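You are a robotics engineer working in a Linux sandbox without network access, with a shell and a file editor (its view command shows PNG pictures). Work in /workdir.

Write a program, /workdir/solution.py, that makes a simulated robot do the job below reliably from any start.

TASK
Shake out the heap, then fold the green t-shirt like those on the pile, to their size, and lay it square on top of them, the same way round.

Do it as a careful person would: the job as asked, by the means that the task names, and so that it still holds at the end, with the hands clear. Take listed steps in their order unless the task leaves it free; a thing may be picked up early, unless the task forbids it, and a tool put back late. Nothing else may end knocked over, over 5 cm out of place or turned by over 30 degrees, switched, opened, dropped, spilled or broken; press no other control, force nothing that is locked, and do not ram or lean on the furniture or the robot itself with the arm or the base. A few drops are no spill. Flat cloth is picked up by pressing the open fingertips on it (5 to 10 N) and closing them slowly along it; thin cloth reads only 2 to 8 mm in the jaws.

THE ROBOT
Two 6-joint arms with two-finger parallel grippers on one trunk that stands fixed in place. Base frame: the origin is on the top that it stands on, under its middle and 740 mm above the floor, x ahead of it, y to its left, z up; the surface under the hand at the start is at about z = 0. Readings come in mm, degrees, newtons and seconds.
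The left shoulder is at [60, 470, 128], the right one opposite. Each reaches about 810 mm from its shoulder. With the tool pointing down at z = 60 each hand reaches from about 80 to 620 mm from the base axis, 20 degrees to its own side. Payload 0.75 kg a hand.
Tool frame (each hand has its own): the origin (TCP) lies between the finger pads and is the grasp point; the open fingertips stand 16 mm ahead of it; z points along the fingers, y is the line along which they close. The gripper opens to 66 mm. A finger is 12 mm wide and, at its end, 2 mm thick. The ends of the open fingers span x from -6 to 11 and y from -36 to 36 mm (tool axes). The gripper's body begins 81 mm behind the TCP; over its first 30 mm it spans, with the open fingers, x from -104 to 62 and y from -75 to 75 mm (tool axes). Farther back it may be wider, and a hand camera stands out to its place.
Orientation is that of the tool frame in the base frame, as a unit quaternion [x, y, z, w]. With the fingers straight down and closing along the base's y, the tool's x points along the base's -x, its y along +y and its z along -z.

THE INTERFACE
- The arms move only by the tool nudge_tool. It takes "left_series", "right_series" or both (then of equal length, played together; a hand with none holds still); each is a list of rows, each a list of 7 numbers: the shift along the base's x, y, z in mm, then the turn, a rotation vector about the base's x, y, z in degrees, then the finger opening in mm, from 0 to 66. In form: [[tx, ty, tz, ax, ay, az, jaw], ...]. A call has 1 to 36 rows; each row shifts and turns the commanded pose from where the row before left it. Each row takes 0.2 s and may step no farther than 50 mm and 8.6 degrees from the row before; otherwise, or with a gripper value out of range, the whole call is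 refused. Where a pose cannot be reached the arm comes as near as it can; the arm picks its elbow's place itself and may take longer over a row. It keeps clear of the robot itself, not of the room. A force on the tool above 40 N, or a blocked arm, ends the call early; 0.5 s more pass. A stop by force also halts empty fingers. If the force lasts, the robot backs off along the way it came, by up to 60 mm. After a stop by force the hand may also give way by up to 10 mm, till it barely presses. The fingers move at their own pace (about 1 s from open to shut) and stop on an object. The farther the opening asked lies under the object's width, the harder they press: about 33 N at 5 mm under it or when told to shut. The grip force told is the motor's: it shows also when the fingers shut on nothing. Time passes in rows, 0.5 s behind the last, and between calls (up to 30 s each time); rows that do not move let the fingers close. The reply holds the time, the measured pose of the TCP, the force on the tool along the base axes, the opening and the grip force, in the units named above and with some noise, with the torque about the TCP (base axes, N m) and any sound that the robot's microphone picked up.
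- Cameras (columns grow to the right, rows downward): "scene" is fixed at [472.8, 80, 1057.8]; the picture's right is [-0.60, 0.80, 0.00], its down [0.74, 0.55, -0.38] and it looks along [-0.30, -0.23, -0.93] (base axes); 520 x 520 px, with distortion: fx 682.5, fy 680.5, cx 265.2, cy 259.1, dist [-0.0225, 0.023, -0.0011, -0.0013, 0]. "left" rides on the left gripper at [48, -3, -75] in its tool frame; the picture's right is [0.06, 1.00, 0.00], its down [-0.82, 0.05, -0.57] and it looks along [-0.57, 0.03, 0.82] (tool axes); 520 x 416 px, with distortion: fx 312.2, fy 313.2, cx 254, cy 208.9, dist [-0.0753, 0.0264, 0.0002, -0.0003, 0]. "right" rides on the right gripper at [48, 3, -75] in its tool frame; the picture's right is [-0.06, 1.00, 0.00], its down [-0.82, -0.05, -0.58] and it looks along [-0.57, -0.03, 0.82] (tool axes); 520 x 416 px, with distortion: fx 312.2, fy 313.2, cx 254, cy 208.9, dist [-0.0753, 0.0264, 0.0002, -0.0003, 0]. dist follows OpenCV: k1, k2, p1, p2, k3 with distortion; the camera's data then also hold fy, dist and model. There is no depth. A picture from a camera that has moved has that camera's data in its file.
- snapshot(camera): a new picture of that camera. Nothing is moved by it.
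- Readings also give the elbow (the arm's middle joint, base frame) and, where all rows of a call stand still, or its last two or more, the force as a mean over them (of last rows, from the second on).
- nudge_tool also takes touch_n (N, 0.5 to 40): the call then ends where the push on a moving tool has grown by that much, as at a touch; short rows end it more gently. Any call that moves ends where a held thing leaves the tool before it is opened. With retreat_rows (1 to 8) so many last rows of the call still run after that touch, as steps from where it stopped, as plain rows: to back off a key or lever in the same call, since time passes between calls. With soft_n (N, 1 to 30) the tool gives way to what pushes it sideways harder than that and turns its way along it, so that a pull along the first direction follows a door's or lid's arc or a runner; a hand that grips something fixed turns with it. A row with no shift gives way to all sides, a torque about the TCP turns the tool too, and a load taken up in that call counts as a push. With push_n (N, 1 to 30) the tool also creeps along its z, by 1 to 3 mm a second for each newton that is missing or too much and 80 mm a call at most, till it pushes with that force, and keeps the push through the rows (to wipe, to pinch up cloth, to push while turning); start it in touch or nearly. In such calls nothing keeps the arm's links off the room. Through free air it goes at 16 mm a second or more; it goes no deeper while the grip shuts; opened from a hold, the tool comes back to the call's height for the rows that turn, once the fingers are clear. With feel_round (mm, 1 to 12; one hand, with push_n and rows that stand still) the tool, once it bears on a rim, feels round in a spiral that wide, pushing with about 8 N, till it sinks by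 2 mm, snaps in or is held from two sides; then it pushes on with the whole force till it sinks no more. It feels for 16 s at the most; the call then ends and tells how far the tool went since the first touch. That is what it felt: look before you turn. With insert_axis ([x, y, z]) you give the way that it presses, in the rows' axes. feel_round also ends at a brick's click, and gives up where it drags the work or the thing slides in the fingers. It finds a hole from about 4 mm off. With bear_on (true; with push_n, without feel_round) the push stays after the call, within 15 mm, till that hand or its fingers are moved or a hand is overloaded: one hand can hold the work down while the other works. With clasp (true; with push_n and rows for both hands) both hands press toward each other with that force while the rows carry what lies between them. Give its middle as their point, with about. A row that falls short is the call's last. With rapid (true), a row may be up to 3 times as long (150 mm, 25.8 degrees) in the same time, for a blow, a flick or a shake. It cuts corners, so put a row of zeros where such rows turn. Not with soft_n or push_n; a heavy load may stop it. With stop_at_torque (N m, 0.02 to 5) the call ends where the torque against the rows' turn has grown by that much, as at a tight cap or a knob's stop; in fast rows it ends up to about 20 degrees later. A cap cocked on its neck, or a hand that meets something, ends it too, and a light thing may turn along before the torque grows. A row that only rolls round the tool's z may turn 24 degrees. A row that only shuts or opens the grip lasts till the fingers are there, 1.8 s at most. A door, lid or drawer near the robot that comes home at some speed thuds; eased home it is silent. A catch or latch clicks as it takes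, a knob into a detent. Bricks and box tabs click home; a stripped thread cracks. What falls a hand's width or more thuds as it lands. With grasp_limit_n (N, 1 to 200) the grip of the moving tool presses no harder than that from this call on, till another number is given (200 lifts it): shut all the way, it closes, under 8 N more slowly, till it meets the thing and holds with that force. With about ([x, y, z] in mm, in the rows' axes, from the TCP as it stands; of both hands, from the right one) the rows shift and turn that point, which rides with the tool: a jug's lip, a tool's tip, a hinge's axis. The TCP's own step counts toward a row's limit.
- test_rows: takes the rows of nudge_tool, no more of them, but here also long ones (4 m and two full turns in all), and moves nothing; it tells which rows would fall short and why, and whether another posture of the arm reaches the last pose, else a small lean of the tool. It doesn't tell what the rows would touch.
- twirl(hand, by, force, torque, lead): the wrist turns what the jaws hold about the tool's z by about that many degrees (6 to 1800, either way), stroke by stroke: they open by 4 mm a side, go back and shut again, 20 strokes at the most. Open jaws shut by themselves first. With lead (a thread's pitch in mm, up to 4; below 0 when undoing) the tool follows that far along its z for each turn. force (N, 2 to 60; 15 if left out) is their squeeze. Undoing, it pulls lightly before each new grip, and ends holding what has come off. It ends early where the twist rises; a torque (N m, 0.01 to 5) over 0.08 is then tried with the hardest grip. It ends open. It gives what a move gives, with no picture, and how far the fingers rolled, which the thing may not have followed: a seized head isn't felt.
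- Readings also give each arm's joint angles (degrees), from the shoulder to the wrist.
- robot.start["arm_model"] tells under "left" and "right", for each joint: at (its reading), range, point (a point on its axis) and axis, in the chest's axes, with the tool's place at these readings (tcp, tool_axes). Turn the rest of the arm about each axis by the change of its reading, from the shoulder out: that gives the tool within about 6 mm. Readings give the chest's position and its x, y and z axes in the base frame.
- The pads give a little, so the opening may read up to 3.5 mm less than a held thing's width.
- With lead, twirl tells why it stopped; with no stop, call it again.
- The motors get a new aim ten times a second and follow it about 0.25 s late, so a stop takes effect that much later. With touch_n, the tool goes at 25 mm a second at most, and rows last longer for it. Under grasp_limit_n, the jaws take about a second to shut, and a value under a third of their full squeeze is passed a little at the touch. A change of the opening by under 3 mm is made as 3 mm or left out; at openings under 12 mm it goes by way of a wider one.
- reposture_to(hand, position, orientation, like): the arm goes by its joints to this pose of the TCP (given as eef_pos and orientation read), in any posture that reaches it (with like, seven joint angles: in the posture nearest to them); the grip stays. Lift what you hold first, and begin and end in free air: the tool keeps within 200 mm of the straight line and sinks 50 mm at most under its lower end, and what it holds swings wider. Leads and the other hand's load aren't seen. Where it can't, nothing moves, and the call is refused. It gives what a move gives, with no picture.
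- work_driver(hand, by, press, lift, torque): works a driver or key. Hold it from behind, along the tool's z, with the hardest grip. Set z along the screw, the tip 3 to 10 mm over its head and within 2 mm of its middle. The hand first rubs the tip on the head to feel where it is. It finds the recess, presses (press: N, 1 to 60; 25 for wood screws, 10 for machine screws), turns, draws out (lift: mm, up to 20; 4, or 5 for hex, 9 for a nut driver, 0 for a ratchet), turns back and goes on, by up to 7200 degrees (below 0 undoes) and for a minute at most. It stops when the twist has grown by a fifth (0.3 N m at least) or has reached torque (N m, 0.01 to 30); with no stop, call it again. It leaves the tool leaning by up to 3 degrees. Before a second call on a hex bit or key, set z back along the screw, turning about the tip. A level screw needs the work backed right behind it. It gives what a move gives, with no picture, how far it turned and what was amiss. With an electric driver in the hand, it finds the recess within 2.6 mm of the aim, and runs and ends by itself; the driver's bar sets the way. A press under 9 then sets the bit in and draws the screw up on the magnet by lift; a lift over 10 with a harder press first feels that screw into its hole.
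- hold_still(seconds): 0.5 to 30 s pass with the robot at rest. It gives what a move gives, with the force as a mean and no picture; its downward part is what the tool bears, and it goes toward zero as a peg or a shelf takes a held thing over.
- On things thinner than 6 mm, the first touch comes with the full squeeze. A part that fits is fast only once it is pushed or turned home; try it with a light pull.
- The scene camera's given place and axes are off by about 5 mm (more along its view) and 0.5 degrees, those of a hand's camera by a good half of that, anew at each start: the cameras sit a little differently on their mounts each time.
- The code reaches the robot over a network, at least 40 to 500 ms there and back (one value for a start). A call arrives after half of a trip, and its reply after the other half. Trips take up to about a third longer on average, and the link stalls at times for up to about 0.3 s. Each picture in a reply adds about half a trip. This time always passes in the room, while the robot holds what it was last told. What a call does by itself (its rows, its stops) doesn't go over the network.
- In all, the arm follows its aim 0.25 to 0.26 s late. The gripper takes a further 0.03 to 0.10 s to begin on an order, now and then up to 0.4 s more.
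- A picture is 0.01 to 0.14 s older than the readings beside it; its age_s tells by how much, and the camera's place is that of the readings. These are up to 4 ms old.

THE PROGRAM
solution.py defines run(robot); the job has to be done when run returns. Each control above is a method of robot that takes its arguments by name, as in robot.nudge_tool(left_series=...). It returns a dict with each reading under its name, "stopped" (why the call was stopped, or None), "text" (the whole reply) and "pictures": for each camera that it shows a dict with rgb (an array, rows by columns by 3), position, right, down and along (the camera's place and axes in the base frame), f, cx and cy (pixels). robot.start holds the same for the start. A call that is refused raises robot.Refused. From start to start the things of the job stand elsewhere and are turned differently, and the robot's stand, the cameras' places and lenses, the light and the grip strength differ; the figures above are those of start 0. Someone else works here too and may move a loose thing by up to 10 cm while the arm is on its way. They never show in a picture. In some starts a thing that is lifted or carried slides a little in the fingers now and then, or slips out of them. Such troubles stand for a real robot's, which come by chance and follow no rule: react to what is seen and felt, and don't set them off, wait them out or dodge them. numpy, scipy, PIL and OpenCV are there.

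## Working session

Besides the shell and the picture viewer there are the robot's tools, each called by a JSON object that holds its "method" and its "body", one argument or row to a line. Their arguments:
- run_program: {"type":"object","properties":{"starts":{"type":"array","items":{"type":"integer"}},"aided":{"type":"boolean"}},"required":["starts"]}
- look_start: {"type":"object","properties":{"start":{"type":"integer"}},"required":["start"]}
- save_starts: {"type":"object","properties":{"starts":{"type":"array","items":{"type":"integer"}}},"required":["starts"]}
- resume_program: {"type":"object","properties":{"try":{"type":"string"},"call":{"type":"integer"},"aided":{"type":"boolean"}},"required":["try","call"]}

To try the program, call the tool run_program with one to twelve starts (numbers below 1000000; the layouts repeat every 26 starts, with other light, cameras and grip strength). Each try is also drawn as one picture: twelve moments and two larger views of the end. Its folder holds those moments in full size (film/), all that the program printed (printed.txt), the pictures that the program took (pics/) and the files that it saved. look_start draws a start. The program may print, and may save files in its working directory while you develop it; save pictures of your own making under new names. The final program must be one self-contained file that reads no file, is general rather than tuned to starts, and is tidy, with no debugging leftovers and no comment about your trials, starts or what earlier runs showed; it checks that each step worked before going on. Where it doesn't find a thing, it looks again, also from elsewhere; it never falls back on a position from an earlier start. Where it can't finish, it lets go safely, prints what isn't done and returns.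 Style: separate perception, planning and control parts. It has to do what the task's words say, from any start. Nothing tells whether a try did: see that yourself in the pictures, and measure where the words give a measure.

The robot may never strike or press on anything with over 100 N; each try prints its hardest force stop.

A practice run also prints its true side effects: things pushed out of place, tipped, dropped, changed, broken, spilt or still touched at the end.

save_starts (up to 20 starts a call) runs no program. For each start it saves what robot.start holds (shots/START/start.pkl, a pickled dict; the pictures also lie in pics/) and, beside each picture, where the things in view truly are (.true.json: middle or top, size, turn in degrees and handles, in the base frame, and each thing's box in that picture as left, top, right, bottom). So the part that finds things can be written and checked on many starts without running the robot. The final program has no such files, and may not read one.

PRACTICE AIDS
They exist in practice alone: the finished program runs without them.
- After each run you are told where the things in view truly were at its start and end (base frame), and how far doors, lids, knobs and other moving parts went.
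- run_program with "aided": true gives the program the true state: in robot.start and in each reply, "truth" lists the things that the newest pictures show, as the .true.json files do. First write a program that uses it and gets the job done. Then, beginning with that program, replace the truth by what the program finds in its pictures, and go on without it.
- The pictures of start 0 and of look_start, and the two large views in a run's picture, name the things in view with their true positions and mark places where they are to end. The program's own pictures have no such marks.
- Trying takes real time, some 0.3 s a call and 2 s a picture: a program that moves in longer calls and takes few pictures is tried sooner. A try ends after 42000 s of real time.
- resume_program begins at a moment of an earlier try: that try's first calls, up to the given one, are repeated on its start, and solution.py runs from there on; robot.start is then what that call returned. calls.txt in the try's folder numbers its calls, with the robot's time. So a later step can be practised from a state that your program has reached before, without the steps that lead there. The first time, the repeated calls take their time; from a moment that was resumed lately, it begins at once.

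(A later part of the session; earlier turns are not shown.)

```bash
cd /workdir; sed -n 420,540p src/e_task.py; cat src/c_ways.py
```

```text
        """Tucks the other side under, along a line that weighs the shirt's middle against the strip's width."""
        shirt, edge = self.folded_so_far(6, 270, 365, 0.68)
        corner = edge.local(shirt.extreme(unit(edge.across - 1.3 * edge.along)))[1]
        collar = shirt.collar(edge.angle)
        neck = edge.local(collar)[:, 1].mean() if collar else edge.local(shirt.star)[1] - STAR_ASIDE

        def grip(middle, spare, way, deeper):
            half = self.strip_width / 2 + spare
            line = 0.6 * (middle + half) + 0.4 * 2 * half + TUCK_SPARE
            return line_grip(shirt.end(edge, line, way), -way * edge.along, deeper)

        grips = [grip(corner - HEM_WIDTH / 2, HEM_SPARE, -1, TUCK_DEEPER), grip(neck, SHOULDER_SPARE, 1, 0)]
        self.put(self.take(shirt.view, plan_tuck(grips, edge.across)), TUCK_STRIDES)

    # Stacking

    def touching_pile(self, plan):
        """The pile hand's poses for a plan that is meant to touch the pile; the hand goes to hover over its start."""
        hand, pile, self.planner.pile = self.pile_hand, self.planner.pile, None
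        try:
            way = self.cheapest(plan)[0][hand]
        finally:
            self.planner.pile = pile
        self.hands.rest(**{hand: way[0]})
        self.hands.move({hand: way[1]})
        return way[2:]

    def push_pile(self, distance, turn):
        hand, pile = self.pile_hand, self.planner.pile
        way = self.touching_pile(plan_push(hand, pile, distance, turn))
        self.hands.touch({hand: way[0]}, {hand: PUSH_JAW})
        self.pile_home = self.pile_home or (pile, self.eyes.sighting)
        self.hands.move({hand: way[:-2] + self.hands.aim[hand] - way[0]}, step=7, push_n=GLIDE)
        self.planner.pile = slid(pile, distance, turn)
        self.hands.ease([hand])
        self.hands.move({hand: np.vstack([way[-2:], shifted(way[-1], (0, 0, 50))])})

    def push_needed(self, fold):
        """How the pile has to slide and turn for the hand from the other side to reach over it."""
        pile = self.planner.pile
        way = -self.pile_side * np.sign(pile.across[1])
        most = np.clip(way * wrap(pile.angle - 180 * (pile.along[0] < 0)) + 14, 0, 28)
        limits = (EASY_COST, FORBIDDEN) if pile.corners()[:, 0].min() > 120 else (FORBIDDEN,)
        try:
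            for limit, distance in itertools.product(limits, [0, *range(30, 166, 15)]):
                turn = -way * min(0.3 * distance, most)
                self.planner.pile = slid(pile, way * max(distance - 22, 0), turn)
                if limit == FORBIDDEN or self.room(280) > 105:
                    with suppress(Setback):
                        self.cheapest(plan_stacking(*fold, self.stacking_aim), limit)
                        return way * distance, turn
        finally:
            self.planner.pile = pile
        self.drift[:] = DRIFT
        raise Setback("the pile is out of reach")

    def stack(self):
        for _ in range(4):
            self.planner.pile = pile = self.eyes.find_pile()
            strip = self.folded_so_far(10, self.strip_width - 25, self.strip_width + 28, 0.77)[0]
            fold = cross_fold(strip, pile)
            distance, turn = self.push_needed(fold)
            if not distance:
                plan = plan_stacking(*fold, self.stacking_aim)
                self.put(self.take(strip.view, plan, anchored=True), STACK_STRIDES)
                self.stacked = True
                return
            self.push_pile(distance, turn)
        raise GiveUp("the pile could not be brought within reach")

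    def check_pile(self, accepted_flaw):
        sighting, pile = self.eyes.sighting, self.planner.pile
        fit = Fit(self.eyes.top_of_pile(), sighting.box, sighting.top)
        self.drift += fit.shift @ pile.axes
        if fit.flaw > accepted_flaw:
            raise Setback("the shirt does not lie neatly on the pile")
        if norm(pile.world(fit.outline) - self.planner.arms[self.pile_hand].shoulder[:2]).min() < ARM_FOOT[0][0] + 5:
            raise Setback("the shirt leans on the foot of an arm")
        if fit.flaw > 1:
            raise GiveUp("the shirt lies on the pile, but not as neatly as it should")

    def restore_pile(self):
        """Slides the pile back to where it was found, and checks that from where it was seen then."""
        if self.pile_home is None:
            return
        home, self.eyes.sighting = self.pile_home
        for _ in range(3):
            pile = self.planner.pile
            self.push_pile(pile.local(home.origin)[1], wrap(home.angle - pile.angle))
            astray = Box(self.eyes.top_of_pile().outline, 0).origin - self.eyes.sighting.box.origin
            self.planner.pile = home.moved(astray)
            if abs(astray @ home.across) < 32:
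                return
        raise GiveUp("the pile is not back in its place")

    def do(self):
        self.hands.get_clear()
        self.planner.pile = self.eyes.find_pile()
        for accepted_flaw in ACCEPTED_FLAWS:
            try:
                self.fold_first_side(*self.spread())
                self.fold_second_side()
                self.stack()
                return self.check_pile(accepted_flaw)
            except Setback as setback:
                print("Starting over:", setback)
                self.recover()
        raise GiveUp("the shirt does not lie neatly folded on the pile")


def run(robot):
    job = Job(robot)
    for step in (job.do, job.hands.get_clear, job.restore_pile, job.hands.get_clear, job.hands.rest):
        try:
            step()
        except (GiveUp, Setback, robot.Refused) as reason:
            print("Not done:", reason)


# ----------------------------------------------------------------------------- planning: the cloth
# The shirt stays face up. A fold is made by lifting both ends of its line, so that the flap hangs
# down, and by laying the line down again on a slant, so that the flap trails under the rest.
# Each plan is a list of alternatives; an alternative gives a hold for each hand that takes part.

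SHAKE_DEPTH = 100
SPREAD_SPAN, TIP_JAW = 442, 38  # between the pinches on the sleeves; the opening for a pinch at a corner

# The long folds.
LINE_JAW, LINE_INSET = 40, 20   # the opening for a pinch, and how far inside the edge it is set
HEM_DEEPER, TUCK_DEEPER = 8, 4  # how much deeper the hem is taken, for the first and the second side
LINE_LEAN, LINE_SWEEP = 0.4, 18
HEM_SPARE, SHOULDER_SPARE, TUCK_SPARE = -1, -8, 3  # how far outside the finished edge the lines are taken
TUCK_STRETCH = 3
WIDEST_STRIP = 182              # narrower flaps than this leaves fall open when the strip is lifted

# The cross fold.
STACK_JAW, STACK_BITE, LEAST_SPAN = 66, 22, 100  # the opening; how far it takes in a flap; between the pinches
STACK_LEAN, STACK_SWEEP, STACK_STRETCH, STACK_SPLAY, STACK_STIFFNESS = 0.5, 15, 7, 24, 20
ROUNDING, TOP_SPARE = 2, 8  # the cloth that a long fold and the cross fold use up
END_SHORT = 35              # how far inside the pile's edge the fingers let go

BOARD_RIM, BOARD_GYRATION = 18, 92  # how far the pile's board stands out, and its radius of gyration

# Ways of the fingertips, as (distance ahead of where they end, height).
SPREAD_WAY = [(-110, 375), (-195, 325), (-195, 275), (-140, 218), (-70, 182), (10, 167), (95, 164), (80, 128),
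              (50, 82), (22, 44), (0, 14)]
SIDE_WAY = [(-260, 360), (-305, 325), (-280, 262), (-225, 200), (-168, 140), (-113, 88), (-65, 50), (-30, 26), (0, 12)]
HEM_WAY = [(-300, 465), (-345, 430), (-320, 360), (-255, 270), (-180, 180), (-110, 100), (-50, 42), (0, 12)]
TUCK_WAY = [(0, 0), (-12, 35), (-35, 80), (-70, 122), (-120, 158), (-168, 170), (-160, 142), (-120, 108), (-80, 70),
            (-45, 40), (-20, 22), (0, 12)]
PEEL_WAY = [(0, 0), (-5, 45), (-18, 100), (-35, 160), (-50, 220), (-50, 270)]
STACK_WAY = [(-190, 268), (-189, 240), (-186, 215), (-171, 191), (-150, 167), (-118, 132), (-84, 96), (-48, 58),
             (-20, 33), (0, 20)]
DRAG_WAY = [(-1, 500), (-0.9, 430), (-0.7, 320), (-0.48, 200), (-0.26, 90), (-0.11, 35), (0, 15)]  # in lengths


@dataclass
class Hang:
    """How the shirt hangs between the hands, and how they lay it down."""

    span: float
    height: float
    shakes: int
    way: list
    lean: float = 0.0
    sweep: float = 0.0


HEM_HANG = Hang(HEM_WIDTH - 25, 470, 2, HEM_WAY)


def spread_hang(higher):
    return Hang(SPREAD_SPAN, 395, 2, [(x, z + higher * (120 < z < 200)) for x, z in SPREAD_WAY])


def line_hang(length):
    return Hang(length - 2 * LINE_INSET, 395, 1, SIDE_WAY, LINE_LEAN, LINE_SWEEP)


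def either_way(first, second):
    return [dict(zip(HANDS, pair)) for pair in ((first, second), (second, first))]


def trailing(count, last, lean):
    """A lean that grows over the last points of a track."""
    return np.r_[np.zeros(count - last), np.linspace(0, 1, last)][:, None] * lean


def tip_grip(shirt, tip, depth=20):
    """A pinch just inside a corner, with its ridge pointing into the cloth."""
    inward = shirt.inward(tip)
    return Hold(at([tip + depth * inward], 0), heading(inward), inward, TIP_JAW)


def line_grip(end, inward, deeper=0):
    """A pinch through both faces of the shirt, just inside one end of a fold line."""
    return Hold(at([end + (LINE_INSET + deeper) * inward], 0), heading(inward), inward, LINE_JAW + deeper,
                stiffness=2, thinnest=2.3)


def led(grip, shift):
    """The grip with a first move close above the table."""
    return replace(grip, track=np.vstack([grip.track, grip.track + at(shift, 15)]))


def plan_hang(grips, goal, hang):
    """Lifts the shirt by a left and a right grip, spreads it, and lays it down along the goal's axis."""
    starts, lead = np.array([grip.track[-1, :2] for grip in grips]), len(grips[0].track) - 1
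    middle, span = starts.mean(0), norm(starts[0] - starts[1])
    leftward = goal.across * np.sign(goal.across[1])
    swing = wrap(heading(leftward) - heading(starts[0] - starts[1]))
    top = np.array([285, goal.origin[1]])
    shares = np.array([0, 0, 0.08, 0.22, 0.38, 0.54, 0.7, 0.86, 1, 1])
    heights = np.r_[np.linspace(0, hang.height, len(shares) - 1), hang.height]
    loose = 0.88 * hang.span
    spans = np.r_[span + (loose - span) * shares[:-1] ** (1.5 if span < loose else 0.3), hang.span]
    middles = middle + (top - middle) * shares[:, None]
    progress = np.r_[np.zeros(lead), shares, np.ones(len(hang.way))]

    def hold(grip, side, shift):
        outward = side * direction(heading(leftward) - swing * (1 - progress))
        lift = at(middles + outward[lead:-len(hang.way)] * spans[:, None] / 2, heights)
        lay = [at(goal.world((x, 0)) + (shift, 0) + outward[-1] * (hang.span - 12 * (z > 250)) / 2, z)
               for x, z in hang.way]
        turn = swing + wrap(heading(-outward[0]) - heading(grip.inward))
        lean = -0.35 * progress[:, None] * outward + trailing(len(progress), 5, -hang.lean * goal.along)
        return replace(grip, track=np.vstack([grip.track, lift[1:], lay]), turn=turn * progress, lean=lean,
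                       sways=[(lead + len(lift) - 1, (0, 0, -SHAKE_DEPTH))], price=abs(shift) / 3,
                       sweep=at(hang.sweep * goal.along, 3))

    return [{hand: hold(grip, SIDE[hand], shift) for hand, grip in zip(HANDS, grips)} for shift in (0, 25, -25)]


def plan_drag(hand, grip, start, end):
    """Lifts the shirt high by one point and lays it out in a line, so that its farthest corner lies at the start."""
    lay = np.array([at(end + share * (end - start), z) for share, z in DRAG_WAY])
    shares = np.linspace(0, 1, 9)[:-1, None]
    track = np.vstack([grip.track[0] + (lay[0] - grip.track[0]) * shares ** (2, 2, 1), lay])
    return {hand: replace(grip, track=track, stiffness=0.5, sways=[(len(shares), (0, 0, -SHAKE_DEPTH))])}


def plan_tuck(grips, outward):
    """Raises a fold line until its flap hangs free, and lays it back where it was, with the flap under it."""
    distance, height = np.transpose(TUCK_WAY)
    holds = []
    for grip in grips:
        stretch = TUCK_STRETCH * np.minimum(np.arange(len(height)) / 3, 1)[:, None] * grip.inward
        track = at(grip.track[0, :2] + distance[:, None] * outward - stretch, height)
        holds.append(replace(grip, track=track, lean=trailing(len(track), 5, -LINE_LEAN * outward),
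                             sweep=at(LINE_SWEEP * outward, 3)))
    return either_way(*holds)


def slid(pile, distance, turn):
    """The pile's box after it has gone this far to its left, along an arc that turns it."""
    return pile.moved(distance * direction(pile.angle + 90 + turn / 2), turn)


def plan_push(hand, pile, distance, turn):
    """Slides the pile by the edge of its board, with the open fingertips on the table."""
    way = np.sign(distance)
    contact = np.array([np.clip(np.radians(turn) / distance * BOARD_GYRATION ** 2, -60, 60),
                        -way * (pile.size[1] / 2 + BOARD_RIM + 6)])
    shares = np.array([0, 0, 0.33, 0.67, 1])
    boards = [slid(pile, share * distance, share * turn) for share in shares]
    track = at([board.world(contact) for board in boards], 0)
    track[0, :2] -= 30 * way * pile.across
    return [{hand: Hold(track, pile.angle + 90, None, OPEN, turn * shares, 0.33 * way * pile.across,
                       stiffness=60, sweep=at(-25 * way * boards[-1].across, 15))}]


def cross_fold(strip, pile):
    """A frame on the middle of the strip's cross fold, facing the hem, and how far to either side to pinch.

    The pinches take in the inner edges of the flaps, where those hang in balance with their sleeves.
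    """
    box = Box(strip.outline, -90)
    star = box.local(strip.star)
    middle = Frame(box.world((star[0] + COLLAR_AHEAD - pile.size[0] - TOP_SPARE, 0)), box.angle + 90)
    centre = middle.local(MAP_POINTS[strip.print].mean(0))[0] - PRINT_ASIDE
    edges = np.array([middle.local(strip.end(middle, 0, way))[0] for way in (-1, 1)])
    reach = np.clip(2 * abs(edges - centre) + 2 * ROUNDING - BODY_WIDTH / 2 + STACK_BITE, 25, 70)
    pinches = centre + (-1, 1) * (reach + max(0, LEAST_SPAN - reach.sum()) / 2)
    return Frame(middle.world((edges.mean(), 0)), box.angle + 180), edges.mean() - pinches


def plan_stacking(start, pinches, pile):
    """Lifts the strip by its cross fold and lays it on the pile, collar first, with the hem end under it."""
    end = Frame(pile.world((END_SHORT - pile.size[0] / 2, 0)), pile.angle + 180)
    turn = wrap(end.angle - start.angle)
    rise = np.array([at(start.world((x, 0)), z + 3) for x, z in PEEL_WAY])
    lay = np.array([at(end.world((x, 0)), z + PILE_TOP) for x, z in STACK_WAY])
    swing = np.linspace(at(rise[-1], lay[0, 2]), lay[0], 6)[:-1]
    progress = np.r_[np.zeros(len(rise)), np.linspace(0, 1, 6)[:-1], np.ones(len(lay))]
    raised = np.minimum(np.arange(len(progress)) / 3, 1)
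    holds = []
    for aside in pinches:
        outward = np.sign(aside) * direction(start.angle + 90 + turn * progress)
        track = np.vstack([rise, swing, lay]) + at((abs(aside) + STACK_STRETCH * raised[:, None]) * outward, 0)
        lean = trailing(len(track), 5, -STACK_LEAN * end.along) - 0.7 * raised[:, None] * outward
        holds.append(Hold(track, heading(-outward[0]), -outward[0], STACK_JAW, turn * progress, lean,
                          STACK_SPLAY * raised, STACK_STIFFNESS, thinnest=4.4, thicker=-1,
                          sweep=at(STACK_SWEEP * end.along, 3), peek=at(25 * outward[0], 0)))
    return either_way(*holds)
```

```bash
cd /workdir; cat src/c_plan.py
```

```text
# ----------------------------------------------------------------------------- planning: the arms
# A pose is six numbers: the place of the fingertips, then yaw (the heading of the ridge that the
# fingers pinch up), roll (about that ridge) and tilt (about the line along which they close).

TIP = 16.0  # the fingertips, ahead of the TCP
UPPER_ARM, UPPER_ARM_BEND, FOREARM, HAND_LENGTH, FULL_REACH = 305.9, 11.25, 300.0, 216.0, 795.0
# Balls that enclose a hand: their places in tool axes, from the fingertips, and their radii.
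HAND_BALLS = np.array([[0, 22, -21, 12], [0, -22, -21, 12], [0, 28, -61, 20], [0, -28, -61, 20],
                       [0, 55, -113, 24], [0, -55, -113, 24], [0, 0, -130, 46], [0, 0, -176, 42],
                       [0, 0, -216, 46], [-60, 0, -131, 26], [-92, 0, -136, 32], [44, 0, -104, 20]], float)
BALL_RADII = np.r_[HAND_BALLS[:, 3], 48, 45, 42, 40, 40, 40]  # with those along the forearm
ARM_FOOT = (118, 84), (58, 165)  # cylinders under a shoulder: radius and height
ROOM_BACK, ROOM_FRONT, ROOM_SIDE = -190, 555, 548  # the space over the table that the arms keep to
PILE_MARGIN, HAND_GAP = 16, 14
APPROACH, HOVER = 130, 45  # heights on the way down to a pinch
ATTITUDES = np.stack(np.meshgrid(np.arange(0, 360, 15.0), np.arange(-60, 61, 12.0), np.arange(-66, 67, 11.0),
                                 indexing="ij"), -1)
STEP_PRICES = 1.2, 0.3, 0.8  # of a step in yaw, roll and tilt
FORBIDDEN = 1e4


def euler(order, *angles):
    return Rotation.from_euler(order, np.stack(angles, -1), degrees=True).as_matrix()


def axes_of(poses):
    yaw, roll, tilt = np.reshape(poses, (-1, 6))[:, 3:].T
    return euler("ZXY", yaw, roll, 180 - tilt)


def poses_of(tips, axes):
    yaw, roll, pitch = Rotation.from_matrix(axes).as_euler("ZXY", degrees=True).T
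    return np.c_[tips, yaw, roll, wrap(180 - pitch)]


def shifted(poses, shift):
    return poses + np.r_[shift, np.zeros(6 - len(shift))]


def blend(start, goal, share):
    return start + share * np.r_[goal[:3] - start[:3], wrap(goal[3:] - start[3:])]


def gaps(balls, others):
    """The free space between two arms."""
    squares = (balls ** 2).sum(-1)[..., None] + (others ** 2).sum(-1)[..., None, :]
    distance = np.sqrt(abs(squares - 2 * balls @ np.swapaxes(others, -1, -2)))
    return (distance - BALL_RADII[:, None] - BALL_RADII).min((-1, -2))


def tightness(slack):
    """The cost of having only this much room."""
    return np.where(slack < 0, FORBIDDEN - 100 * slack, 3 * np.exp(-np.maximum(slack, 0) / 8))


class Arm:
    """The joints and the bulk of one arm, with its elbow up."""

    def __init__(self, shoulder):
        self.shoulder = np.asarray(shoulder, float)

    def solve(self, poses):
        """The joint angles for poses, balls that enclose the arm, and how far the joints are from their ends."""
        tips, axes = np.reshape(poses, (-1, 6))[:, :3], axes_of(poses)
        wrist = tips - HAND_LENGTH * axes[:, :, 2] - self.shoulder
        out, reach, swing = norm(wrist[:, :2]), norm(wrist), heading(wrist.T)

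        def corner(link, other):
            return np.degrees(np.arccos(np.clip((link ** 2 + reach ** 2 - other ** 2) / (2 * link * reach), -1, 1)))

        slope = heading((wrist[:, 2], out))
        upper, lower = slope - corner(UPPER_ARM, FOREARM), slope + corner(FOREARM, UPPER_ARM)
        hand = np.swapaxes(euler("ZY", swing, lower), 1, 2) @ axes
        lift, elbow_angle = upper - UPPER_ARM_BEND, lower - upper + UPPER_ARM_BEND
        twist, spin = heading(hand[:, :, 2].T), heading((-hand[:, 2, 0], hand[:, 2, 1]))
        bend = np.degrees(np.arccos(np.clip(hand[:, 2, 2], -1, 1)))
        elbow = UPPER_ARM * euler("ZY", swing, upper)[:, :, 2]
        share = np.linspace(0, 0.85, 6)[:, None]
        balls = np.concatenate([tips[:, None] + HAND_BALLS[:, :3] @ np.swapaxes(axes, 1, 2),
                                self.shoulder + elbow[:, None] * (1 - share) + wrist[:, None] * share], 1)
        slack = np.min([596 - reach, (out - 80) / 3, 3 * (68 - lift), 3 * (172 - elbow_angle), 3 * (bend - 22),
                        3 * (122 - bend), 150 - abs(twist), 162 - abs(spin)], axis=0)
        return np.c_[swing, lift, elbow_angle, twist, bend, spin], balls, slack

    def poses(self, joints):
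        swing, lift, elbow_angle, twist, bend, spin = np.reshape(joints, (-1, 6)).T
        forearm = euler("ZY", swing, lift + elbow_angle)
        axes = forearm @ euler("ZYZ", twist, bend, spin)
        wrist = UPPER_ARM * euler("ZY", swing, lift + UPPER_ARM_BEND)[:, :, 2] + FOREARM * forearm[:, :, 2]
        return poses_of(self.shoulder + wrist + HAND_LENGTH * axes[:, :, 2], axes)


@dataclass
class Hold:
    """A pinch and the way that the fingertips are to go with it."""

    track: np.ndarray       # from the pinch to where the cloth is let go
    ridge: float            # the best heading for the pinched ridge
    inward: np.ndarray      # where to try again if the fingers shut on nothing
    jaw: float = 30.0
    turn: object = 0.0      # of the cloth about the vertical, at each point of the track
    lean: object = 0.0      # the level part of the direction that the fingers should point in
    splay: object = 0.0     # how far the ridge's far end is tipped up, at each point of the track
    stiffness: float = 1.0  # how much it harms to twist the cloth against the fingers
    sways: tuple = ()       # (index, shift): the hand must be able to move so from that point of the track
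    price: float = 0.0      # what speaks against this hold
    thinnest: float = 0.0   # a narrower grip has missed some of the layers
    thicker: int = 1        # whether more layers are to be had inward, or outward (-1)
    sweep: object = 0.0     # how the opened fingers go on, to brush the released edge down
    peek: object = 0.0      # how far beside the pinch the hand hovers, to see an edge of the cloth


@dataclass
class Way:
    """How one hand goes along a hold."""

    cost: float
    pinch: int              # the attitude that it pinches in
    poses: np.ndarray
    balls: np.ndarray       # that enclose the arm in each pose


def cheapest_attitudes(costs):
    """The cheapest way through the grid of attitudes, one step at most from each stage to the next.

    Returns what the way from each first attitude costs, and the best of these ways.
    """
    totals, shape = [costs[-1]], ATTITUDES.shape[:3]
    for cost in costs[-2::-1]:
        total = totals[-1].reshape(shape)
        for axis, price in enumerate(STEP_PRICES):
            index = np.arange(shape[axis])
            before, after = (total.take(index + k, axis, mode="clip" if axis else "wrap") for k in (-1, 1))
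            total = np.minimum(total, np.minimum(before, after) + price)
        totals.append(total.ravel() + cost)
    steps = np.array(list(itertools.product((-1, 0, 1), repeat=3)))
    way = [np.argmin(totals[-1])]
    for total in totals[-2::-1]:
        near = np.ravel_multi_index((np.unravel_index(way[-1], shape) + steps).T, shape, mode=("wrap", "clip", "clip"))
        way.append(near[np.argmin(total[near] + abs(steps) @ STEP_PRICES)])
    return totals[-1], way


class Options:
    """All attitudes that one hand could have along a hold, and what they cost.

    The stages are the approach, the hover, the points of the track, the sweep and the retreat.
    """

    def __init__(self, planner, hand, hold):
        count = len(hold.track)
        home = planner.arms[hand].shoulder[:2]
        first, last = hold.track[0], hold.track[-1] + hold.sweep
        points = np.vstack([first + at(25 * unit(home - first[:2]), APPROACH), first + hold.peek + (0, 0, HOVER),
                            hold.track, last, last + at(15 * unit(home - last[:2]), 70)])
        stage = np.r_[0, 0, np.arange(count), count - 1, count - 1]
        self.poses = np.concatenate(np.broadcast_arrays(points[:, None], ATTITUDES.reshape(-1, 3)), -1)
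        yaw, roll, tilt = ATTITUDES.reshape(-1, 3).T
        self.poses[..., 3] += hold.ridge + np.broadcast_to(hold.turn, count)[stage, None]
        self.poses[..., 5] += np.cos(np.radians(yaw)) * np.broadcast_to(hold.splay, count)[stage, None]
        size = self.poses.shape[:2]
        slack, balls = planner.slack(hand, self.poses)
        self.balls = balls.reshape(*size, -1, 3)
        self.spin = planner.arms[hand].solve(self.poses)[0][:, 5].reshape(size)
        pointing = axes_of(self.poses)[:, :2, 2].reshape(*size, 2)
        lean = np.broadcast_to(hold.lean, (count, 2))[stage, None]
        self.costs = tightness(slack).reshape(size) + 30 / count * norm(pointing - lean) ** 2
        self.costs[2:-2][hold.track[:, 2] == first[2]] += FORBIDDEN * (roll != 0)
        self.costs[2] += (self.costs[1] + FORBIDDEN * (abs(tilt) > 45) + (tilt / 22) ** 2
                          + 14 * (hold.stiffness * np.sin(np.radians(yaw))) ** 2 + hold.price)
        for index, shift in hold.sways:
            self.costs[2 + index] += tightness(planner.slack(hand, shifted(self.poses[2 + index], shift))[0])
        self.firmness = max(hold.stiffness - 1, 0) * stage[:, None] / stage.sum()

    def pinches(self):
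        """The most promising attitudes at the pinch, and what the ways from them cost at least."""
        totals = cheapest_attitudes(self.costs[2:])[0]
        best = np.argsort(totals)[:80]
        return best, totals[best]

    def choose(self, pinch, other=None):
        """The best way from this attitude at the pinch that keeps clear of the other arm's way."""
        yaw, _, tilt = (ATTITUDES.reshape(-1, 3) - ATTITUDES.reshape(-1, 3)[pinch]).T
        costs = self.costs + self.firmness * ((wrap(yaw) / 15) ** 2 + (tilt / 20) ** 2)
        costs[2] += FORBIDDEN * (np.arange(len(yaw)) != pinch)
        for cost, balls, other_balls in zip(costs, self.balls, other.balls if other else ()):
            free = cost < FORBIDDEN
            cost[free] += tightness(gaps(balls[free], other_balls) - HAND_GAP)
        for _ in range(6):
            totals, way = cheapest_attitudes(np.delete(costs, 1, 0))
            chosen = np.arange(len(costs)), np.insert(way, 1, way[1])
            spin = self.spin[chosen]
            wraps = np.flatnonzero(abs(np.diff(spin)) > 180)
            if not len(wraps):
                break
            costs += FORBIDDEN * (abs(self.spin) > abs(spin[wraps[0]:wraps[0] + 2]).min() - 4)
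        return Way(totals.min() + FORBIDDEN * len(wraps), pinch, self.poses[chosen], self.balls[chosen])


class Planner:
    """Finds poses and ways that the arms can take without touching each other or the room."""

    def __init__(self, start):
        self.arms = {h: Arm(np.add(start["arm_model"][h]["point"][1], start["chest position"])) for h in HANDS}
        self.pile = None
        self.mounts = {}
        for hand in HANDS:
            axes = Rotation.from_quat(start[hand + "_orientation"]).as_matrix()
            camera = Camera(start["pictures"][hand], True)
            self.mounts[hand] = (camera.position - start[hand + "_eef_pos"]) @ axes - (0, 0, TIP), camera.axes @ axes

    def slack(self, hand, poses):
        """How much room each pose leaves, and the balls that enclose the arm there."""
        _, balls, slack = self.arms[hand].solve(poses)
        plan, low = balls[..., :2], balls[..., 2] - BALL_RADII
        front = ROOM_FRONT

        def beyond(beside, top):
            return np.hypot(np.maximum(beside, 0), np.maximum(balls[..., 2] - top, 0))

        limits = [ROOM_SIDE - abs(plan[..., 1]), plan[..., 0] - ROOM_BACK, norm(plan) - np.where(low < 70, 56, 42)]
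        limits += [beyond(norm(plan - self.arms[hand].shoulder[:2]) - radius, top) for radius, top in ARM_FOOT]
        if self.pile is not None:
            outside = np.maximum(abs(self.pile.local(plan)) - self.pile.size / 2 - PILE_MARGIN, 0)
            limits.append(beyond(norm(outside), PILE_TOP))
            front = max(front, self.pile.corners()[:, 0].max() + 130)
        limits.append(front - plan[..., 0])
        return np.min([slack, low[:, 4:].min(1), (np.min(limits, axis=0) - BALL_RADII).min(1)], axis=0), balls

    def rest(self, hand):
        return np.array([330, 440 * SIDE[hand], 220, -6 * SIDE[hand], 0, 0], float)

    def carry(self, holds):
        """The cost of some holds and each hand's poses for them."""
        if any(norm(hold.track - self.arms[hand].shoulder).max() > FULL_REACH for hand, hold in holds.items()):
            return np.inf, {}
        options = {hand: Options(self, hand, hold) for hand, hold in holds.items()}

        pinches, costs = zip(*(option.pinches() for option in options.values()))
        crowding = np.zeros(len(pinches[0]))
        if len(holds) == 2:
            one, other = (option.balls[2, choice] for option, choice in zip(options.values(), pinches))
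            crowding = 2 * tightness(gaps(one[:, None], other) - HAND_GAP)

        @cache
        def alone(hand, pinch):
            return options[hand].choose(pinch)

        def total(ways):
            return sum(way.cost for way in ways.values())

        def give_way(ways, first, second):
            ways = dict(ways)
            for hand, other in ((first, second), (second, first), (first, second)):
                ways[hand] = options[hand].choose(ways[hand].pinch, ways[other])
            return ways

        pairings = []
        promising = np.argsort(sum(np.ix_(*costs)) + crowding, axis=None)[:100]
        for index in zip(*np.unravel_index(promising, crowding.shape)):
            ways = {hand: alone(hand, choice[i]) for hand, choice, i in zip(holds, pinches, index)}
            pairings.append((total(ways) + crowding[index], ways))
        pairings.sort(key=lambda pairing: pairing[0])
        found = [pairings[0][1]]
        crowded = len(holds) == 2 and gaps(*(way.balls for way in found[0].values())).min() < 30
        if crowded and total(found[0]) < FORBIDDEN:
            found = []
            for (least, ways), order in itertools.product(pairings[:4], (HANDS, HANDS[::-1])):
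                if all(total(other) > least + 10 for other in found):
                    found.append(give_way(ways, *order))
        best = min(found, key=total)
        return total(best), {hand: way.poses for hand, way in best.items()}

    def swings(self, hand, start, goal):
        """Some free ways, by the joints, from one pose to another: their detour, poses and balls."""
        arm, share = self.arms[hand], np.linspace(0, 1, 31)[:, None]
        first, last = arm.solve([start, goal])[0]
        floor = np.minimum(np.minimum(start[2] + 250 * share, goal[2] + 250 * (1 - share)) - 6, APPROACH - 6).T
        need = min(0, *self.slack(hand, [start, goal])[0]) - 2
        found = []
        for scales in (np.linspace(0, 1, 60), np.linspace(0.5, 2.5, 600)):
            detours = np.random.default_rng(0).normal(0, np.outer(scales, (12, 10, 14, 14, 18, 14)))
            poses = arm.poses(first + (last - first) * share + np.sin(np.pi * share) * detours[:, None])
            slack, balls = self.slack(hand, poses)
            poses, slack, balls = (a.reshape(len(scales), len(share), *a.shape[1:]) for a in (poses, slack, balls))
            free = (slack.min(1) > need) & (poses[..., 2] > floor).all(1)
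            found += [(norm(detours[i]), poses[i], balls[i]) for i in np.flatnonzero(free)]
            if found:
                break
        found.sort(key=lambda way: way[0])
        return found[:3] + found[3::max(1, len(found) // 7)]

    def route(self, starts, goals):
        """Poses that bring the empty hands to their goals together, or None."""
        ways = [self.swings(h, starts[h], goals[h]) if h in goals else [(0, None, self.slack(h, starts[h])[1])]
                for h in HANDS]
        best, lowest = None, FORBIDDEN
        for left, right in itertools.product(*ways):
            gap = gaps(left[2], right[2])
            cost = 0.05 * (left[0] + right[0]) + tightness(gap.min() - min(10, gap[0] - 2, gap[-1] - 2))
            if cost < lowest:
                best, lowest = {h: way[1] for h, way in zip(HANDS, (left, right)) if h in goals}, cost
        return best

    def routes(self, starts, goals):
        """Routes that bring the hands to their goals: together if they can, else one after the other."""
        if not goals:
            return []
        if together := self.route(starts, goals):
            return [together]
        for first, second in itertools.permutations(goals, 2):
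            between = starts | {first: goals[first]}
            in_turn = [self.route(starts, {first: goals[first]}), self.route(between, {second: goals[second]})]
            if all(in_turn):
                return in_turn
        raise Setback("there is no free way for the hands")

    def hover(self, hand, point):
        """The cost and the pose from which the hand's camera sees this point from close above, past the fingertips."""
        attitudes = ATTITUDES.reshape(-1, 3)
        axes = axes_of(np.c_[0 * attitudes, attitudes])
        poses = np.c_[point + (0, 0, 20) - 35 * axes[:, :, 2], attitudes]
        sight = poses[:, :3] + axes @ self.mounts[hand][0] - point
        slant = norm(sight[:, :2]) / np.maximum(sight[:, 2], 1)
        spin = self.arms[hand].solve(poses)[0][:, 5]
        cost = (tightness(self.slack(hand, poses)[0]) + norm(poses[:, 4:]) / 10 + abs(spin) / 60
                + 5 * slant + FORBIDDEN * (slant > 0.9))
        return cost.min(), poses[np.argmin(cost)]

    def viewpoint(self, hand, points):
        """The cost and the pose from which the hand's camera sees most of these points from above."""
        place, camera_axes = self.mounts[hand]
        attitudes = ATTITUDES.reshape(-1, 3)
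        axes = axes_of(np.c_[0 * attitudes, attitudes])
        middle = points.mean(0)
        homeward = Frame(middle[:2], heading(self.arms[hand].shoulder - middle))
        found = []
        for height, aside in itertools.product((280, 340, 400), ((0, 0), (80, 0), (-80, 0), (0, 80), (0, -80))):
            eye = at(homeward.world(aside), middle[2] + height)
            poses = np.c_[eye - axes @ place, attitudes]
            local = (points - eye) @ axes @ camera_axes.T
            u, v = np.moveaxis(local[..., :2] / np.maximum(local[..., 2:], 1), -1, 0)
            lost = behind_fingers(1.15 * u, v + 0.05) | (abs(u) > 0.74) | (abs(v) > 0.6)
            cost = tightness(self.slack(hand, poses)[0]) + 80 * lost.mean(1) + norm(aside) / 20 + height / 200
            found.append((cost.min(), poses[np.argmin(cost)]))
        return min(found, key=lambda view: view[0])
```

```bash
cd /workdir; cat src/b_see.py
```

```text
# ----------------------------------------------------------------------------- perception

CELL = 2.0
MAP_CORNER = np.array([-160.0, -560.0])
MAP_POINTS = MAP_CORNER + CELL * np.stack(np.meshgrid(np.arange(400), np.arange(560)), -1)


def disc(radius):
    size = 2 * int(round(radius / CELL)) + 1
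    return cv2.getStructuringElement(cv2.MORPH_ELLIPSE, (size, size))


def grow(mask, radius):
    """Widens a map region, or shrinks it for a negative radius."""
    operation = cv2.dilate if radius > 0 else cv2.erode
    return operation(mask.astype(np.uint8), disc(abs(radius))) > 0


def area(mask):
    return mask.sum() * CELL ** 2


def regions(mask, least):
    """The connected parts of a map region that have at least this area, largest first."""
    _, labels, stats, _ = cv2.connectedComponentsWithStats(mask.astype(np.uint8))
    sizes = stats[1:, cv2.CC_STAT_AREA] * CELL ** 2
    return [labels == i + 1 for i in np.argsort(-sizes) if sizes[i] >= least]


def outline_of(mask):
    contours, _ = cv2.findContours(mask.astype(np.uint8), cv2.RETR_EXTERNAL, cv2.CHAIN_APPROX_NONE)
    return MAP_CORNER + CELL * max(contours, key=cv2.contourArea)[:, 0]


def region_of(polygon):
    mask = np.zeros(MAP_POINTS.shape[:2], np.uint8)
    cv2.fillPoly(mask, [np.round((polygon - MAP_CORNER) / CELL).astype(np.int32)], 1)
    return mask > 0


def sample(layer, points):
    cells = (np.asarray(points, float).reshape(-1, 2) - MAP_CORNER) / CELL
    return map_coordinates(layer.astype(np.float32, copy=False), cells.T[::-1], order=1, mode="nearest")


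def is_green(rgb):
    r, g, b = np.moveaxis(rgb.astype(np.float32), -1, 0)
    rest = (r + b) / 2
    return ((g - rest) > 0.11 * (g + rest + 15)) & (g > r)


def yellowness(rgb):
    r, g, b = np.moveaxis(rgb.astype(np.float32), -1, 0)
    return (np.minimum(r, g) - b) / (r + g + b + 30)


def warmth(rgb):
    r, _, b = np.moveaxis(rgb.astype(np.float32), -1, 0)
    return (r - b) / (r + b + 10)


def behind_fingers(u, v):
    """Whether the open fingers hide these normalised points of a hand camera's picture."""
    return (v > -0.29 + 0.28 * (abs(u) - 0.3)) & (abs(u) > 0.26 + 0.26 * (v + 0.25))


class Camera:
    """A picture and where it was taken from."""

    def __init__(self, picture, on_hand):
        self.rgb, self.on_hand = np.asarray(picture["rgb"]), on_hand
        self.position = np.array(picture["position"], float)
        self.axes = np.array([picture[k] for k in ("right", "down", "along")], float)
        self.focal = np.array([picture["f"], picture.get("fy", picture["f"])], float)
        self.centre = np.array([picture["cx"], picture["cy"]], float)
        self.distortion = np.array(picture.get("dist", [0] * 5), float)

    def top_view(self, height):
        """The picture laid on the map at this height, and which cells it shows."""
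        local = (at(MAP_POINTS, height) - self.position) @ self.axes.T
        depth = np.maximum(local[..., 2], 1e-3)
        u, v = np.clip(local[..., 0] / depth, -2, 2), np.clip(local[..., 1] / depth, -2, 2)
        k1, k2, p1, p2, k3 = self.distortion
        r2 = u * u + v * v
        gain = 1 + r2 * (k1 + r2 * (k2 + r2 * k3))
        bent = np.stack([u * gain + 2 * p1 * u * v + p2 * (r2 + 2 * u * u),
                         v * gain + 2 * p2 * u * v + p1 * (r2 + 2 * v * v)], -1)
        pixels = (self.centre + self.focal * bent).astype(np.float32)
        shown = ((pixels > 1) & (pixels < np.array(self.rgb.shape[1::-1]) - 2)).all(-1) & (r2 < 2)
        if self.on_hand:
            shown &= ~behind_fingers(u, v) & (norm(MAP_POINTS - self.position[:2]) < 2 * (self.position[2] - height))
        return cv2.remap(self.rgb, pixels, None, cv2.INTER_LINEAR), shown

    def cloth_edge_rays(self):
        """Directions to points on the edges of green cloth."""
        green = is_green(cv2.GaussianBlur(self.rgb, (0, 0), 1.2)).astype(np.uint8)
        green = cv2.morphologyEx(green, cv2.MORPH_OPEN, np.ones((3, 3)))
        green = cv2.morphologyEx(green, cv2.MORPH_CLOSE, np.ones((9, 9)))
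        contours, _ = cv2.findContours(green, cv2.RETR_LIST, cv2.CHAIN_APPROX_NONE)
        pixels = np.vstack([np.zeros((1, 2))] + [c[::3, 0] for c in contours if cv2.contourArea(c) > 1500])
        matrix = np.array([[self.focal[0], 0, self.centre[0]], [0, self.focal[1], self.centre[1]], [0, 0, 1]])
        flat = cv2.undistortPoints(pixels[:, None], matrix, self.distortion)[:, 0]
        inside = ((pixels > 5) & (pixels < np.array(self.rgb.shape[1::-1]) - 6)).all(-1)
        return at(flat[inside & ~behind_fingers(1.08 * flat[:, 0], flat[:, 1] + 0.02)], 1.0) @ self.axes


class TopView:
    """What pictures show of one level, on the map. The dark robot and wooden furniture hide parts of it."""

    def __init__(self, camera, height=2.0):
        self.height = height
        self.rgb, shown = camera.top_view(height)
        self.green = grow(grow(is_green(self.rgb) & shown, -2), 2)
        light, warm = self.rgb.mean(-1), cv2.GaussianBlur(warmth(self.rgb), (0, 0), 2)
        bare = shown & ~self.green
        self.table_light = np.percentile(light[bare], 60) if bare.any() else 255.0
        dark = bare & (light < 0.42 * self.table_light)
        self.seen = shown & ~grow(grow(dark, -4), 6)
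        if not camera.on_hand:
            wood = bare & ~dark & (warm > np.percentile(warm[self.seen & ~grow(self.green, 10)], 10) + 0.12)
            self.seen &= ~grow(grow(grow(wood, -14), 70), -44)
            for body in regions(grow(dark, -2), 2000):
                self.seen &= ~grow(region_of(outline_of(grow(grow(body, 30), -28))) & bare, 8)

    def fill_from(self, other):
        new = other.seen & ~grow(self.seen, -6)
        self.rgb[new], self.green[new] = other.rgb[new], other.green[new]
        self.seen |= new

    def edge_distance(self):
        """Distance to the edge of the green, negative inside."""
        inside = self.green.astype(np.uint8)
        distance = cv2.distanceTransform(1 - inside, cv2.DIST_L2, 5) - cv2.distanceTransform(inside, cv2.DIST_L2, 5)
        return cv2.GaussianBlur(np.clip(distance, -500, 500) * CELL, (0, 0), 1)


def find_star(view, within):
    """The middle of the print's yellow star, if it shows in this region."""
    yellow = cv2.GaussianBlur(yellowness(view.rgb), (0, 0), 1.5) * within
    return MAP_POINTS[regions(yellow > 0.7 * yellow.max(), 0)[0]].mean(0) if yellow.max() > 0.1 else None


class Cloth:
    """One green thing in a top view: its region, outline and print."""

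    def __init__(self, view, green):
        self.view = view
        closed = region_of(outline_of(grow(grow(green, 34), -34)))
        self.print = np.zeros_like(green)
        light = view.rgb.mean(-1)
        for gap in regions(closed & ~green & view.seen, 500):
            rim = grow(gap, 4) & ~gap
            if green[rim].mean() > 0.68 and np.percentile(light[gap], 60) > 0.9 * view.table_light:
                self.print |= gap
        self.star = find_star(view, grow(closed, -6) & grow(view.seen, 4))
        self.outline = outline_of(green | grow(self.print, 2))
        self.mask = region_of(self.outline)
        self.centre = MAP_POINTS[self.mask].mean(0)
        self.hidden = MAP_POINTS[grow(self.mask, 8) & ~self.mask & ~view.seen]

    def extreme(self, towards, near=None, within=np.inf):
        """The point of the outline that lies farthest in a direction, if need be near a place."""
        points = self.outline
        if near is not None:
            distance = norm(points - near)
            points = points[distance <= max(within, distance.min() + 10)]
        reach = points @ towards
        return points[reach > reach.max() - 1.5].mean(0)

    def collar(self, angle):
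        """The left and the right tip of the collar, if they show about this way from the print's star; or None."""
        frame = Frame(self.star, angle)
        for _ in range(2):
            left, right = (self.extreme(frame.along, frame.world((COLLAR_AHEAD, side * COLLAR_ASIDE)), 38)
                           for side in (1, -1))
            middle = (left + right) / 2
            frame = Frame(self.star, heading(unit(middle - self.star) + direction(heading(left - right) - 90)))
        return (left, right) if 85 < norm(left - right) < 128 and 52 < norm(middle - self.star) < 100 else None

    def end(self, frame, across, way):
        """Where a line beside the frame's axis leaves the cloth, ahead or behind."""
        local = frame.local(self.outline)
        miss = abs(local[:, 1] - across)
        return frame.world((way * (way * local[miss < miss.min() + 3, 0]).max(), across))

    def long_edge(self, angle, side):
        """A frame on the line that touches this side of the cloth near both of its ends."""
        for _ in range(2):
            frame = Frame(self.centre, angle)
            along, across = frame.local(self.outline).T
            ends = [self.outline[np.argmax(np.where(zone, side * across, -np.inf))]
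                    for zone in (along < along.min() + 110, along > along.max() - 130)]
            angle = heading(ends[1] - ends[0])
        return Frame(np.mean(ends, 0), angle)

    def inward(self, point, radius=36):
        """The direction from a point of the outline into the cloth."""
        nearby = MAP_POINTS[self.mask]
        return unit(nearby[norm(nearby - point) < radius].mean(0) - point)

    def sharpness(self, points):
        """How sharp a corner the outline has at these points: 0 where it is straight, 1 at a right angle."""
        kernel = disc(22).astype(np.float32)
        return (0.53 - sample(cv2.filter2D(self.mask.astype(np.float32), -1, kernel / kernel.sum()), points)) / 0.25

    def tips(self):
        """The corners of the outline and how sharp they are (0 to 1)."""
        sharpness, found = self.sharpness(self.outline), []
        for i in np.argsort(-sharpness):
            if sharpness[i] > 0.24 and all(norm(self.outline[i] - p) > 30 for p, _ in found):
                found.append((self.outline[i], min(1.0, sharpness[i])))
        return found

    def diagonal(self):
        """The two sharp corners that lie farthest apart, the left one first; of a T, a sleeve and a hem corner."""
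        if tee := self.tee():
            (left, _), hem = tee
            return left, max(hem.world([(0, HEM_WIDTH / 2), (0, -HEM_WIDTH / 2)]), key=lambda point: norm(point - left))
        tips = self.tips() + [(self.extreme(towards), 0) for towards in direction(np.array([90, -90]))]
        pair = max(itertools.combinations(tips, 2), key=lambda p: norm(p[0][0] - p[1][0]) + 40 * (p[0][1] + p[1][1]))
        return sorted((point for point, _ in pair), key=lambda point: -point[1])

    def length(self):
        return 2 * cv2.minEnclosingCircle(self.outline.astype(np.float32))[1]

    def lies_open(self):
        return area(self.mask) > 74000 and self.length() > DIAGONAL - 35

    def triangle(self, line):
        """The corner that lies farthest behind a line across the cloth, and the line's ends, the nearer one first."""
        apex = self.extreme(-line.along)
        ends = [self.extreme(unit(way * line.across + line.along), line.world((0, 230 * way)), 120) for way in (1, -1)]
        return apex, *sorted(ends, key=lambda end: norm(end - apex))

    def upward(self):
        """The direction in which the print's tree points to its star."""
        printed = MAP_POINTS[grow(self.mask, -4) & ~self.view.green & (norm(MAP_POINTS - self.star) < 40)]
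        return unit((self.star - printed).sum(0))

    def sleeve_tips(self):
        """Two corners that lie like the sleeves' tips on both sides of the star, the left one first; or None."""
        if self.star is None:
            return None
        tips = [point for point, _ in self.tips() if -90 < norm(point - self.star) - SLEEVE_OUT < 35]
        pairs = [(a, b) for a, b in itertools.combinations(tips, 2) if norm(a - b) > 402
                 and unit(a - self.star) @ unit(b - self.star) < -0.8 and abs(unit(a - b) @ self.upward()) < 0.5]
        pair = max(pairs, key=lambda p: norm(p[0] - p[1]), default=None)
        return pair and sorted(pair, key=lambda point: -point[1])

    def hem(self, chest):
        """A frame on the middle of the hem, if that lies open and straight behind a frame on the chest."""
        left, right = (self.extreme(unit(side * chest.across - 1.3 * chest.along)) for side in (1, -1))
        hem = Frame((left + right) / 2, heading(left - right) - 90)
        ahead, aside = chest.local(hem.origin)
        fits = abs(norm(left - right) - HEM_WIDTH) < 35 and abs(aside) < 70 and ahead < -65
        return hem if fits and abs(hem.local(self.end(hem, 0, -1))[0]) < 25 else None

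    def tee(self):
        """The sleeves' tips, the left one first, and a frame on the hem, if the outline is that of a T; or None."""
        if area(self.mask) < 56000:
            return None
        tips = sorted((point for point, _ in self.tips()), key=lambda point: -point[1])
        for left, right in sorted(itertools.combinations(tips, 2), key=lambda pair: -norm(pair[0] - pair[1])):
            for turn in (-90, 90) if abs(norm(left - right) - 2 * SLEEVE_OUT + 10) < 45 else ():
                chest = Frame((left + right) / 2, heading(left - right) + turn)
                hem = self.hem(chest)
                if hem and abs(wrap(hem.angle - chest.angle)) < 15 and abs(hem.local(chest.origin)[1]) < 35:
                    return (left, right), hem
        return None

    def sleeves(self):
        """The sleeves' tips and the direction of the collar, if they are spread out and the print shows; or None."""
        if tips := self.sleeve_tips():
            return tips, self.upward()
        tee = self.tee()
        return (tee[0], tee[1].along) if tee and area(self.print) > 600 else None

    def ends(self):
        """Frames on the middle of the hem and on the star, if hem and collar lie open between the sleeves; or None."""
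        tips = self.sleeve_tips()
        if tips is None:
            return None
        across = unit(tips[0] - tips[1])
        chest = Frame(self.star, heading(self.upward() - across * (across @ self.upward())))
        hem, collar = self.hem(chest), self.collar(chest.angle)
        if hem and collar:
            low, high = sorted(chest.local(self.end(chest, aside, 1))[0] for aside in (95, -95))
            if 26 < low < chest.local(collar)[:, 0].mean() - 6 and high < 76:
                return hem, chest
        return None


def printed_things(camera, height):
    """The green things with a print on top that a picture shows."""
    view = TopView(camera, height)
    return [cloth for cloth in (Cloth(view, green) for green in regions(view.green, 8000)) if area(cloth.print) > 1800]


class Fit:
    """How a folded shirt lies on the pile, from two pictures taken from one place: with it, and of the bare pile.

    Its flaw is the worst of its measures, as a share of what is allowed for that. Pleats hide some of the print.
    """

    TOLERANCE, MOST_POKING, MOST_SKEW, MOST_PLEATED = 25, 15.5, 10, 0.13
    MOST_STAR_SHIFT, MOST_COLLAR_SHIFT = 32, 20

    def __init__(self, top, box, bare):
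        self.outline = box.local(top.outline)
        self.shift, self.flaw = np.zeros(2), np.inf
        own = Box(top.outline, box.angle)
        if top.star is None or area(top.print) < 2500 or area(top.mask) < 0.76 * own.size.prod():
            return
        sides = np.hstack([self.outline, -self.outline]).T
        jutting = np.maximum(sides.max(1).reshape(2, 2) - box.size / 2, 0)
        poking = sides.max(1) - np.percentile(sides, 90, axis=1)
        skew = abs(wrap(heading(top.star - MAP_POINTS[top.print].mean(0)) - box.angle))
        star_shift = norm(box.local(top.star) - (own.size[0] / 2 - COLLAR_AHEAD, PRINT_ASIDE))
        pleated = 1 - area(top.print) / area(bare.print)
        collar_shift = self.MOST_COLLAR_SHIFT
        if collar := top.collar(box.angle):
            collar_shift = max(abs(box.across @ (np.mean(collar, 0) - middle)) for middle in (box.origin, own.origin))
        if skew < 2 * self.MOST_SKEW:
            self.shift = 0.3 * (jutting[0] - jutting[1])
        self.flaw = max(jutting.max() / self.TOLERANCE, abs(own.size - box.size).max() / self.TOLERANCE,
                        poking.max() / self.MOST_POKING, skew / self.MOST_SKEW, pleated / self.MOST_PLEATED,
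                        star_shift / self.MOST_STAR_SHIFT, collar_shift / self.MOST_COLLAR_SHIFT)


def local_offset(camera, view, focus, expected):
    """Where the view has the cloth's edges near the focus less where a hand camera has them, and how many agree."""
    rays = camera.cloth_edge_rays()
    rays = rays[rays[:, 2] < -0.5 * norm(rays)]
    points = (camera.position + rays * ((view.height - camera.position[2]) / rays[:, 2:]))[:, :2] + expected
    points = points[sample(grow(view.seen, -4), points) > 0.5]
    distance = norm(points - focus)
    if np.count_nonzero(distance < 90) < 8:
        return expected, 0.0
    weight = np.exp(-((distance - distance.min()) / max(32, 1.2 * distance.min())) ** 2)
    weight /= weight.sum()
    shifts = np.array(list(itertools.product(np.arange(-39, 40, 1.5), repeat=2)))
    errors = abs(sample(view.edge_distance(), points + shifts[:, None]).reshape(len(shifts), -1))
    best = np.argmin(np.log1p((errors / 2.5) ** 2) @ weight + (norm(shifts) / 26) ** 2)
    return expected + shifts[best], (errors[best] < 5) @ weight


def register(camera, tip, view, focus):
    """Corrects a hand camera's pose so that the cloth's edges in its picture match the view.

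    Returns where the fingertips are on the map less where they are read, and the share of the
    edges near the focus that agree.
    """
    rays = camera.cloth_edge_rays()
    rays = rays[rays[:, 2] < -0.45 * norm(rays)]
    distance, seen = view.edge_distance(), grow(view.seen, -8)

    def pose(change):
        turn = Rotation.from_rotvec(change[3:], degrees=True).as_matrix()
        return tip + change[:3] + turn @ (camera.position - tip), turn

    def ground(change, rays):
        position, turn = pose(change)
        turned = rays @ turn.T
        return (position + turned * ((view.height - position[2]) / turned[:, 2:]))[:, :2]

    points = ground(np.zeros(6), rays)
    scope = max(170.0, camera.position[2])
    usable = (norm(points - focus) < scope) & (sample(seen, points) > 0.5)
    rays, points = rays[usable], points[usable]
    if len(rays) < 12:
        return None, 0.0
    weight = np.exp(-norm(points - focus) / (0.4 * scope)) + 0.05
    weight *= 60 / weight.sum()
    spread = np.array([14, 14, 5, 3.5, 3.5, 3.5])

    def misfit(change):
        error = sample(distance, ground(change, rays)) / 2.5
        return np.r_[np.sign(error) * np.sqrt(weight * np.log1p(error ** 2)), change / spread]

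    shifts = np.array(list(itertools.product(range(-36, 37, 4), repeat=2)), float)
    errors = sample(distance, points + shifts[:, None]).reshape(len(shifts), -1)
    coarse = np.minimum(abs(errors), 14) @ weight + 0.04 * norm(shifts) ** 2
    starts = [np.zeros(6), np.r_[shifts[np.argmin(coarse)], 0, 0, 0, 0]]
    best = min((least_squares(misfit, s + 0.01, x_scale=spread, diff_step=None, max_nfev=40) for s in starts),
               key=lambda result: result.cost).x
    agreement = (abs(sample(distance, ground(best, rays))) < 6) @ weight / weight.sum()
    camera.position, turn = pose(best)
    camera.axes = camera.axes @ turn.T
    return best[:3], agreement
```

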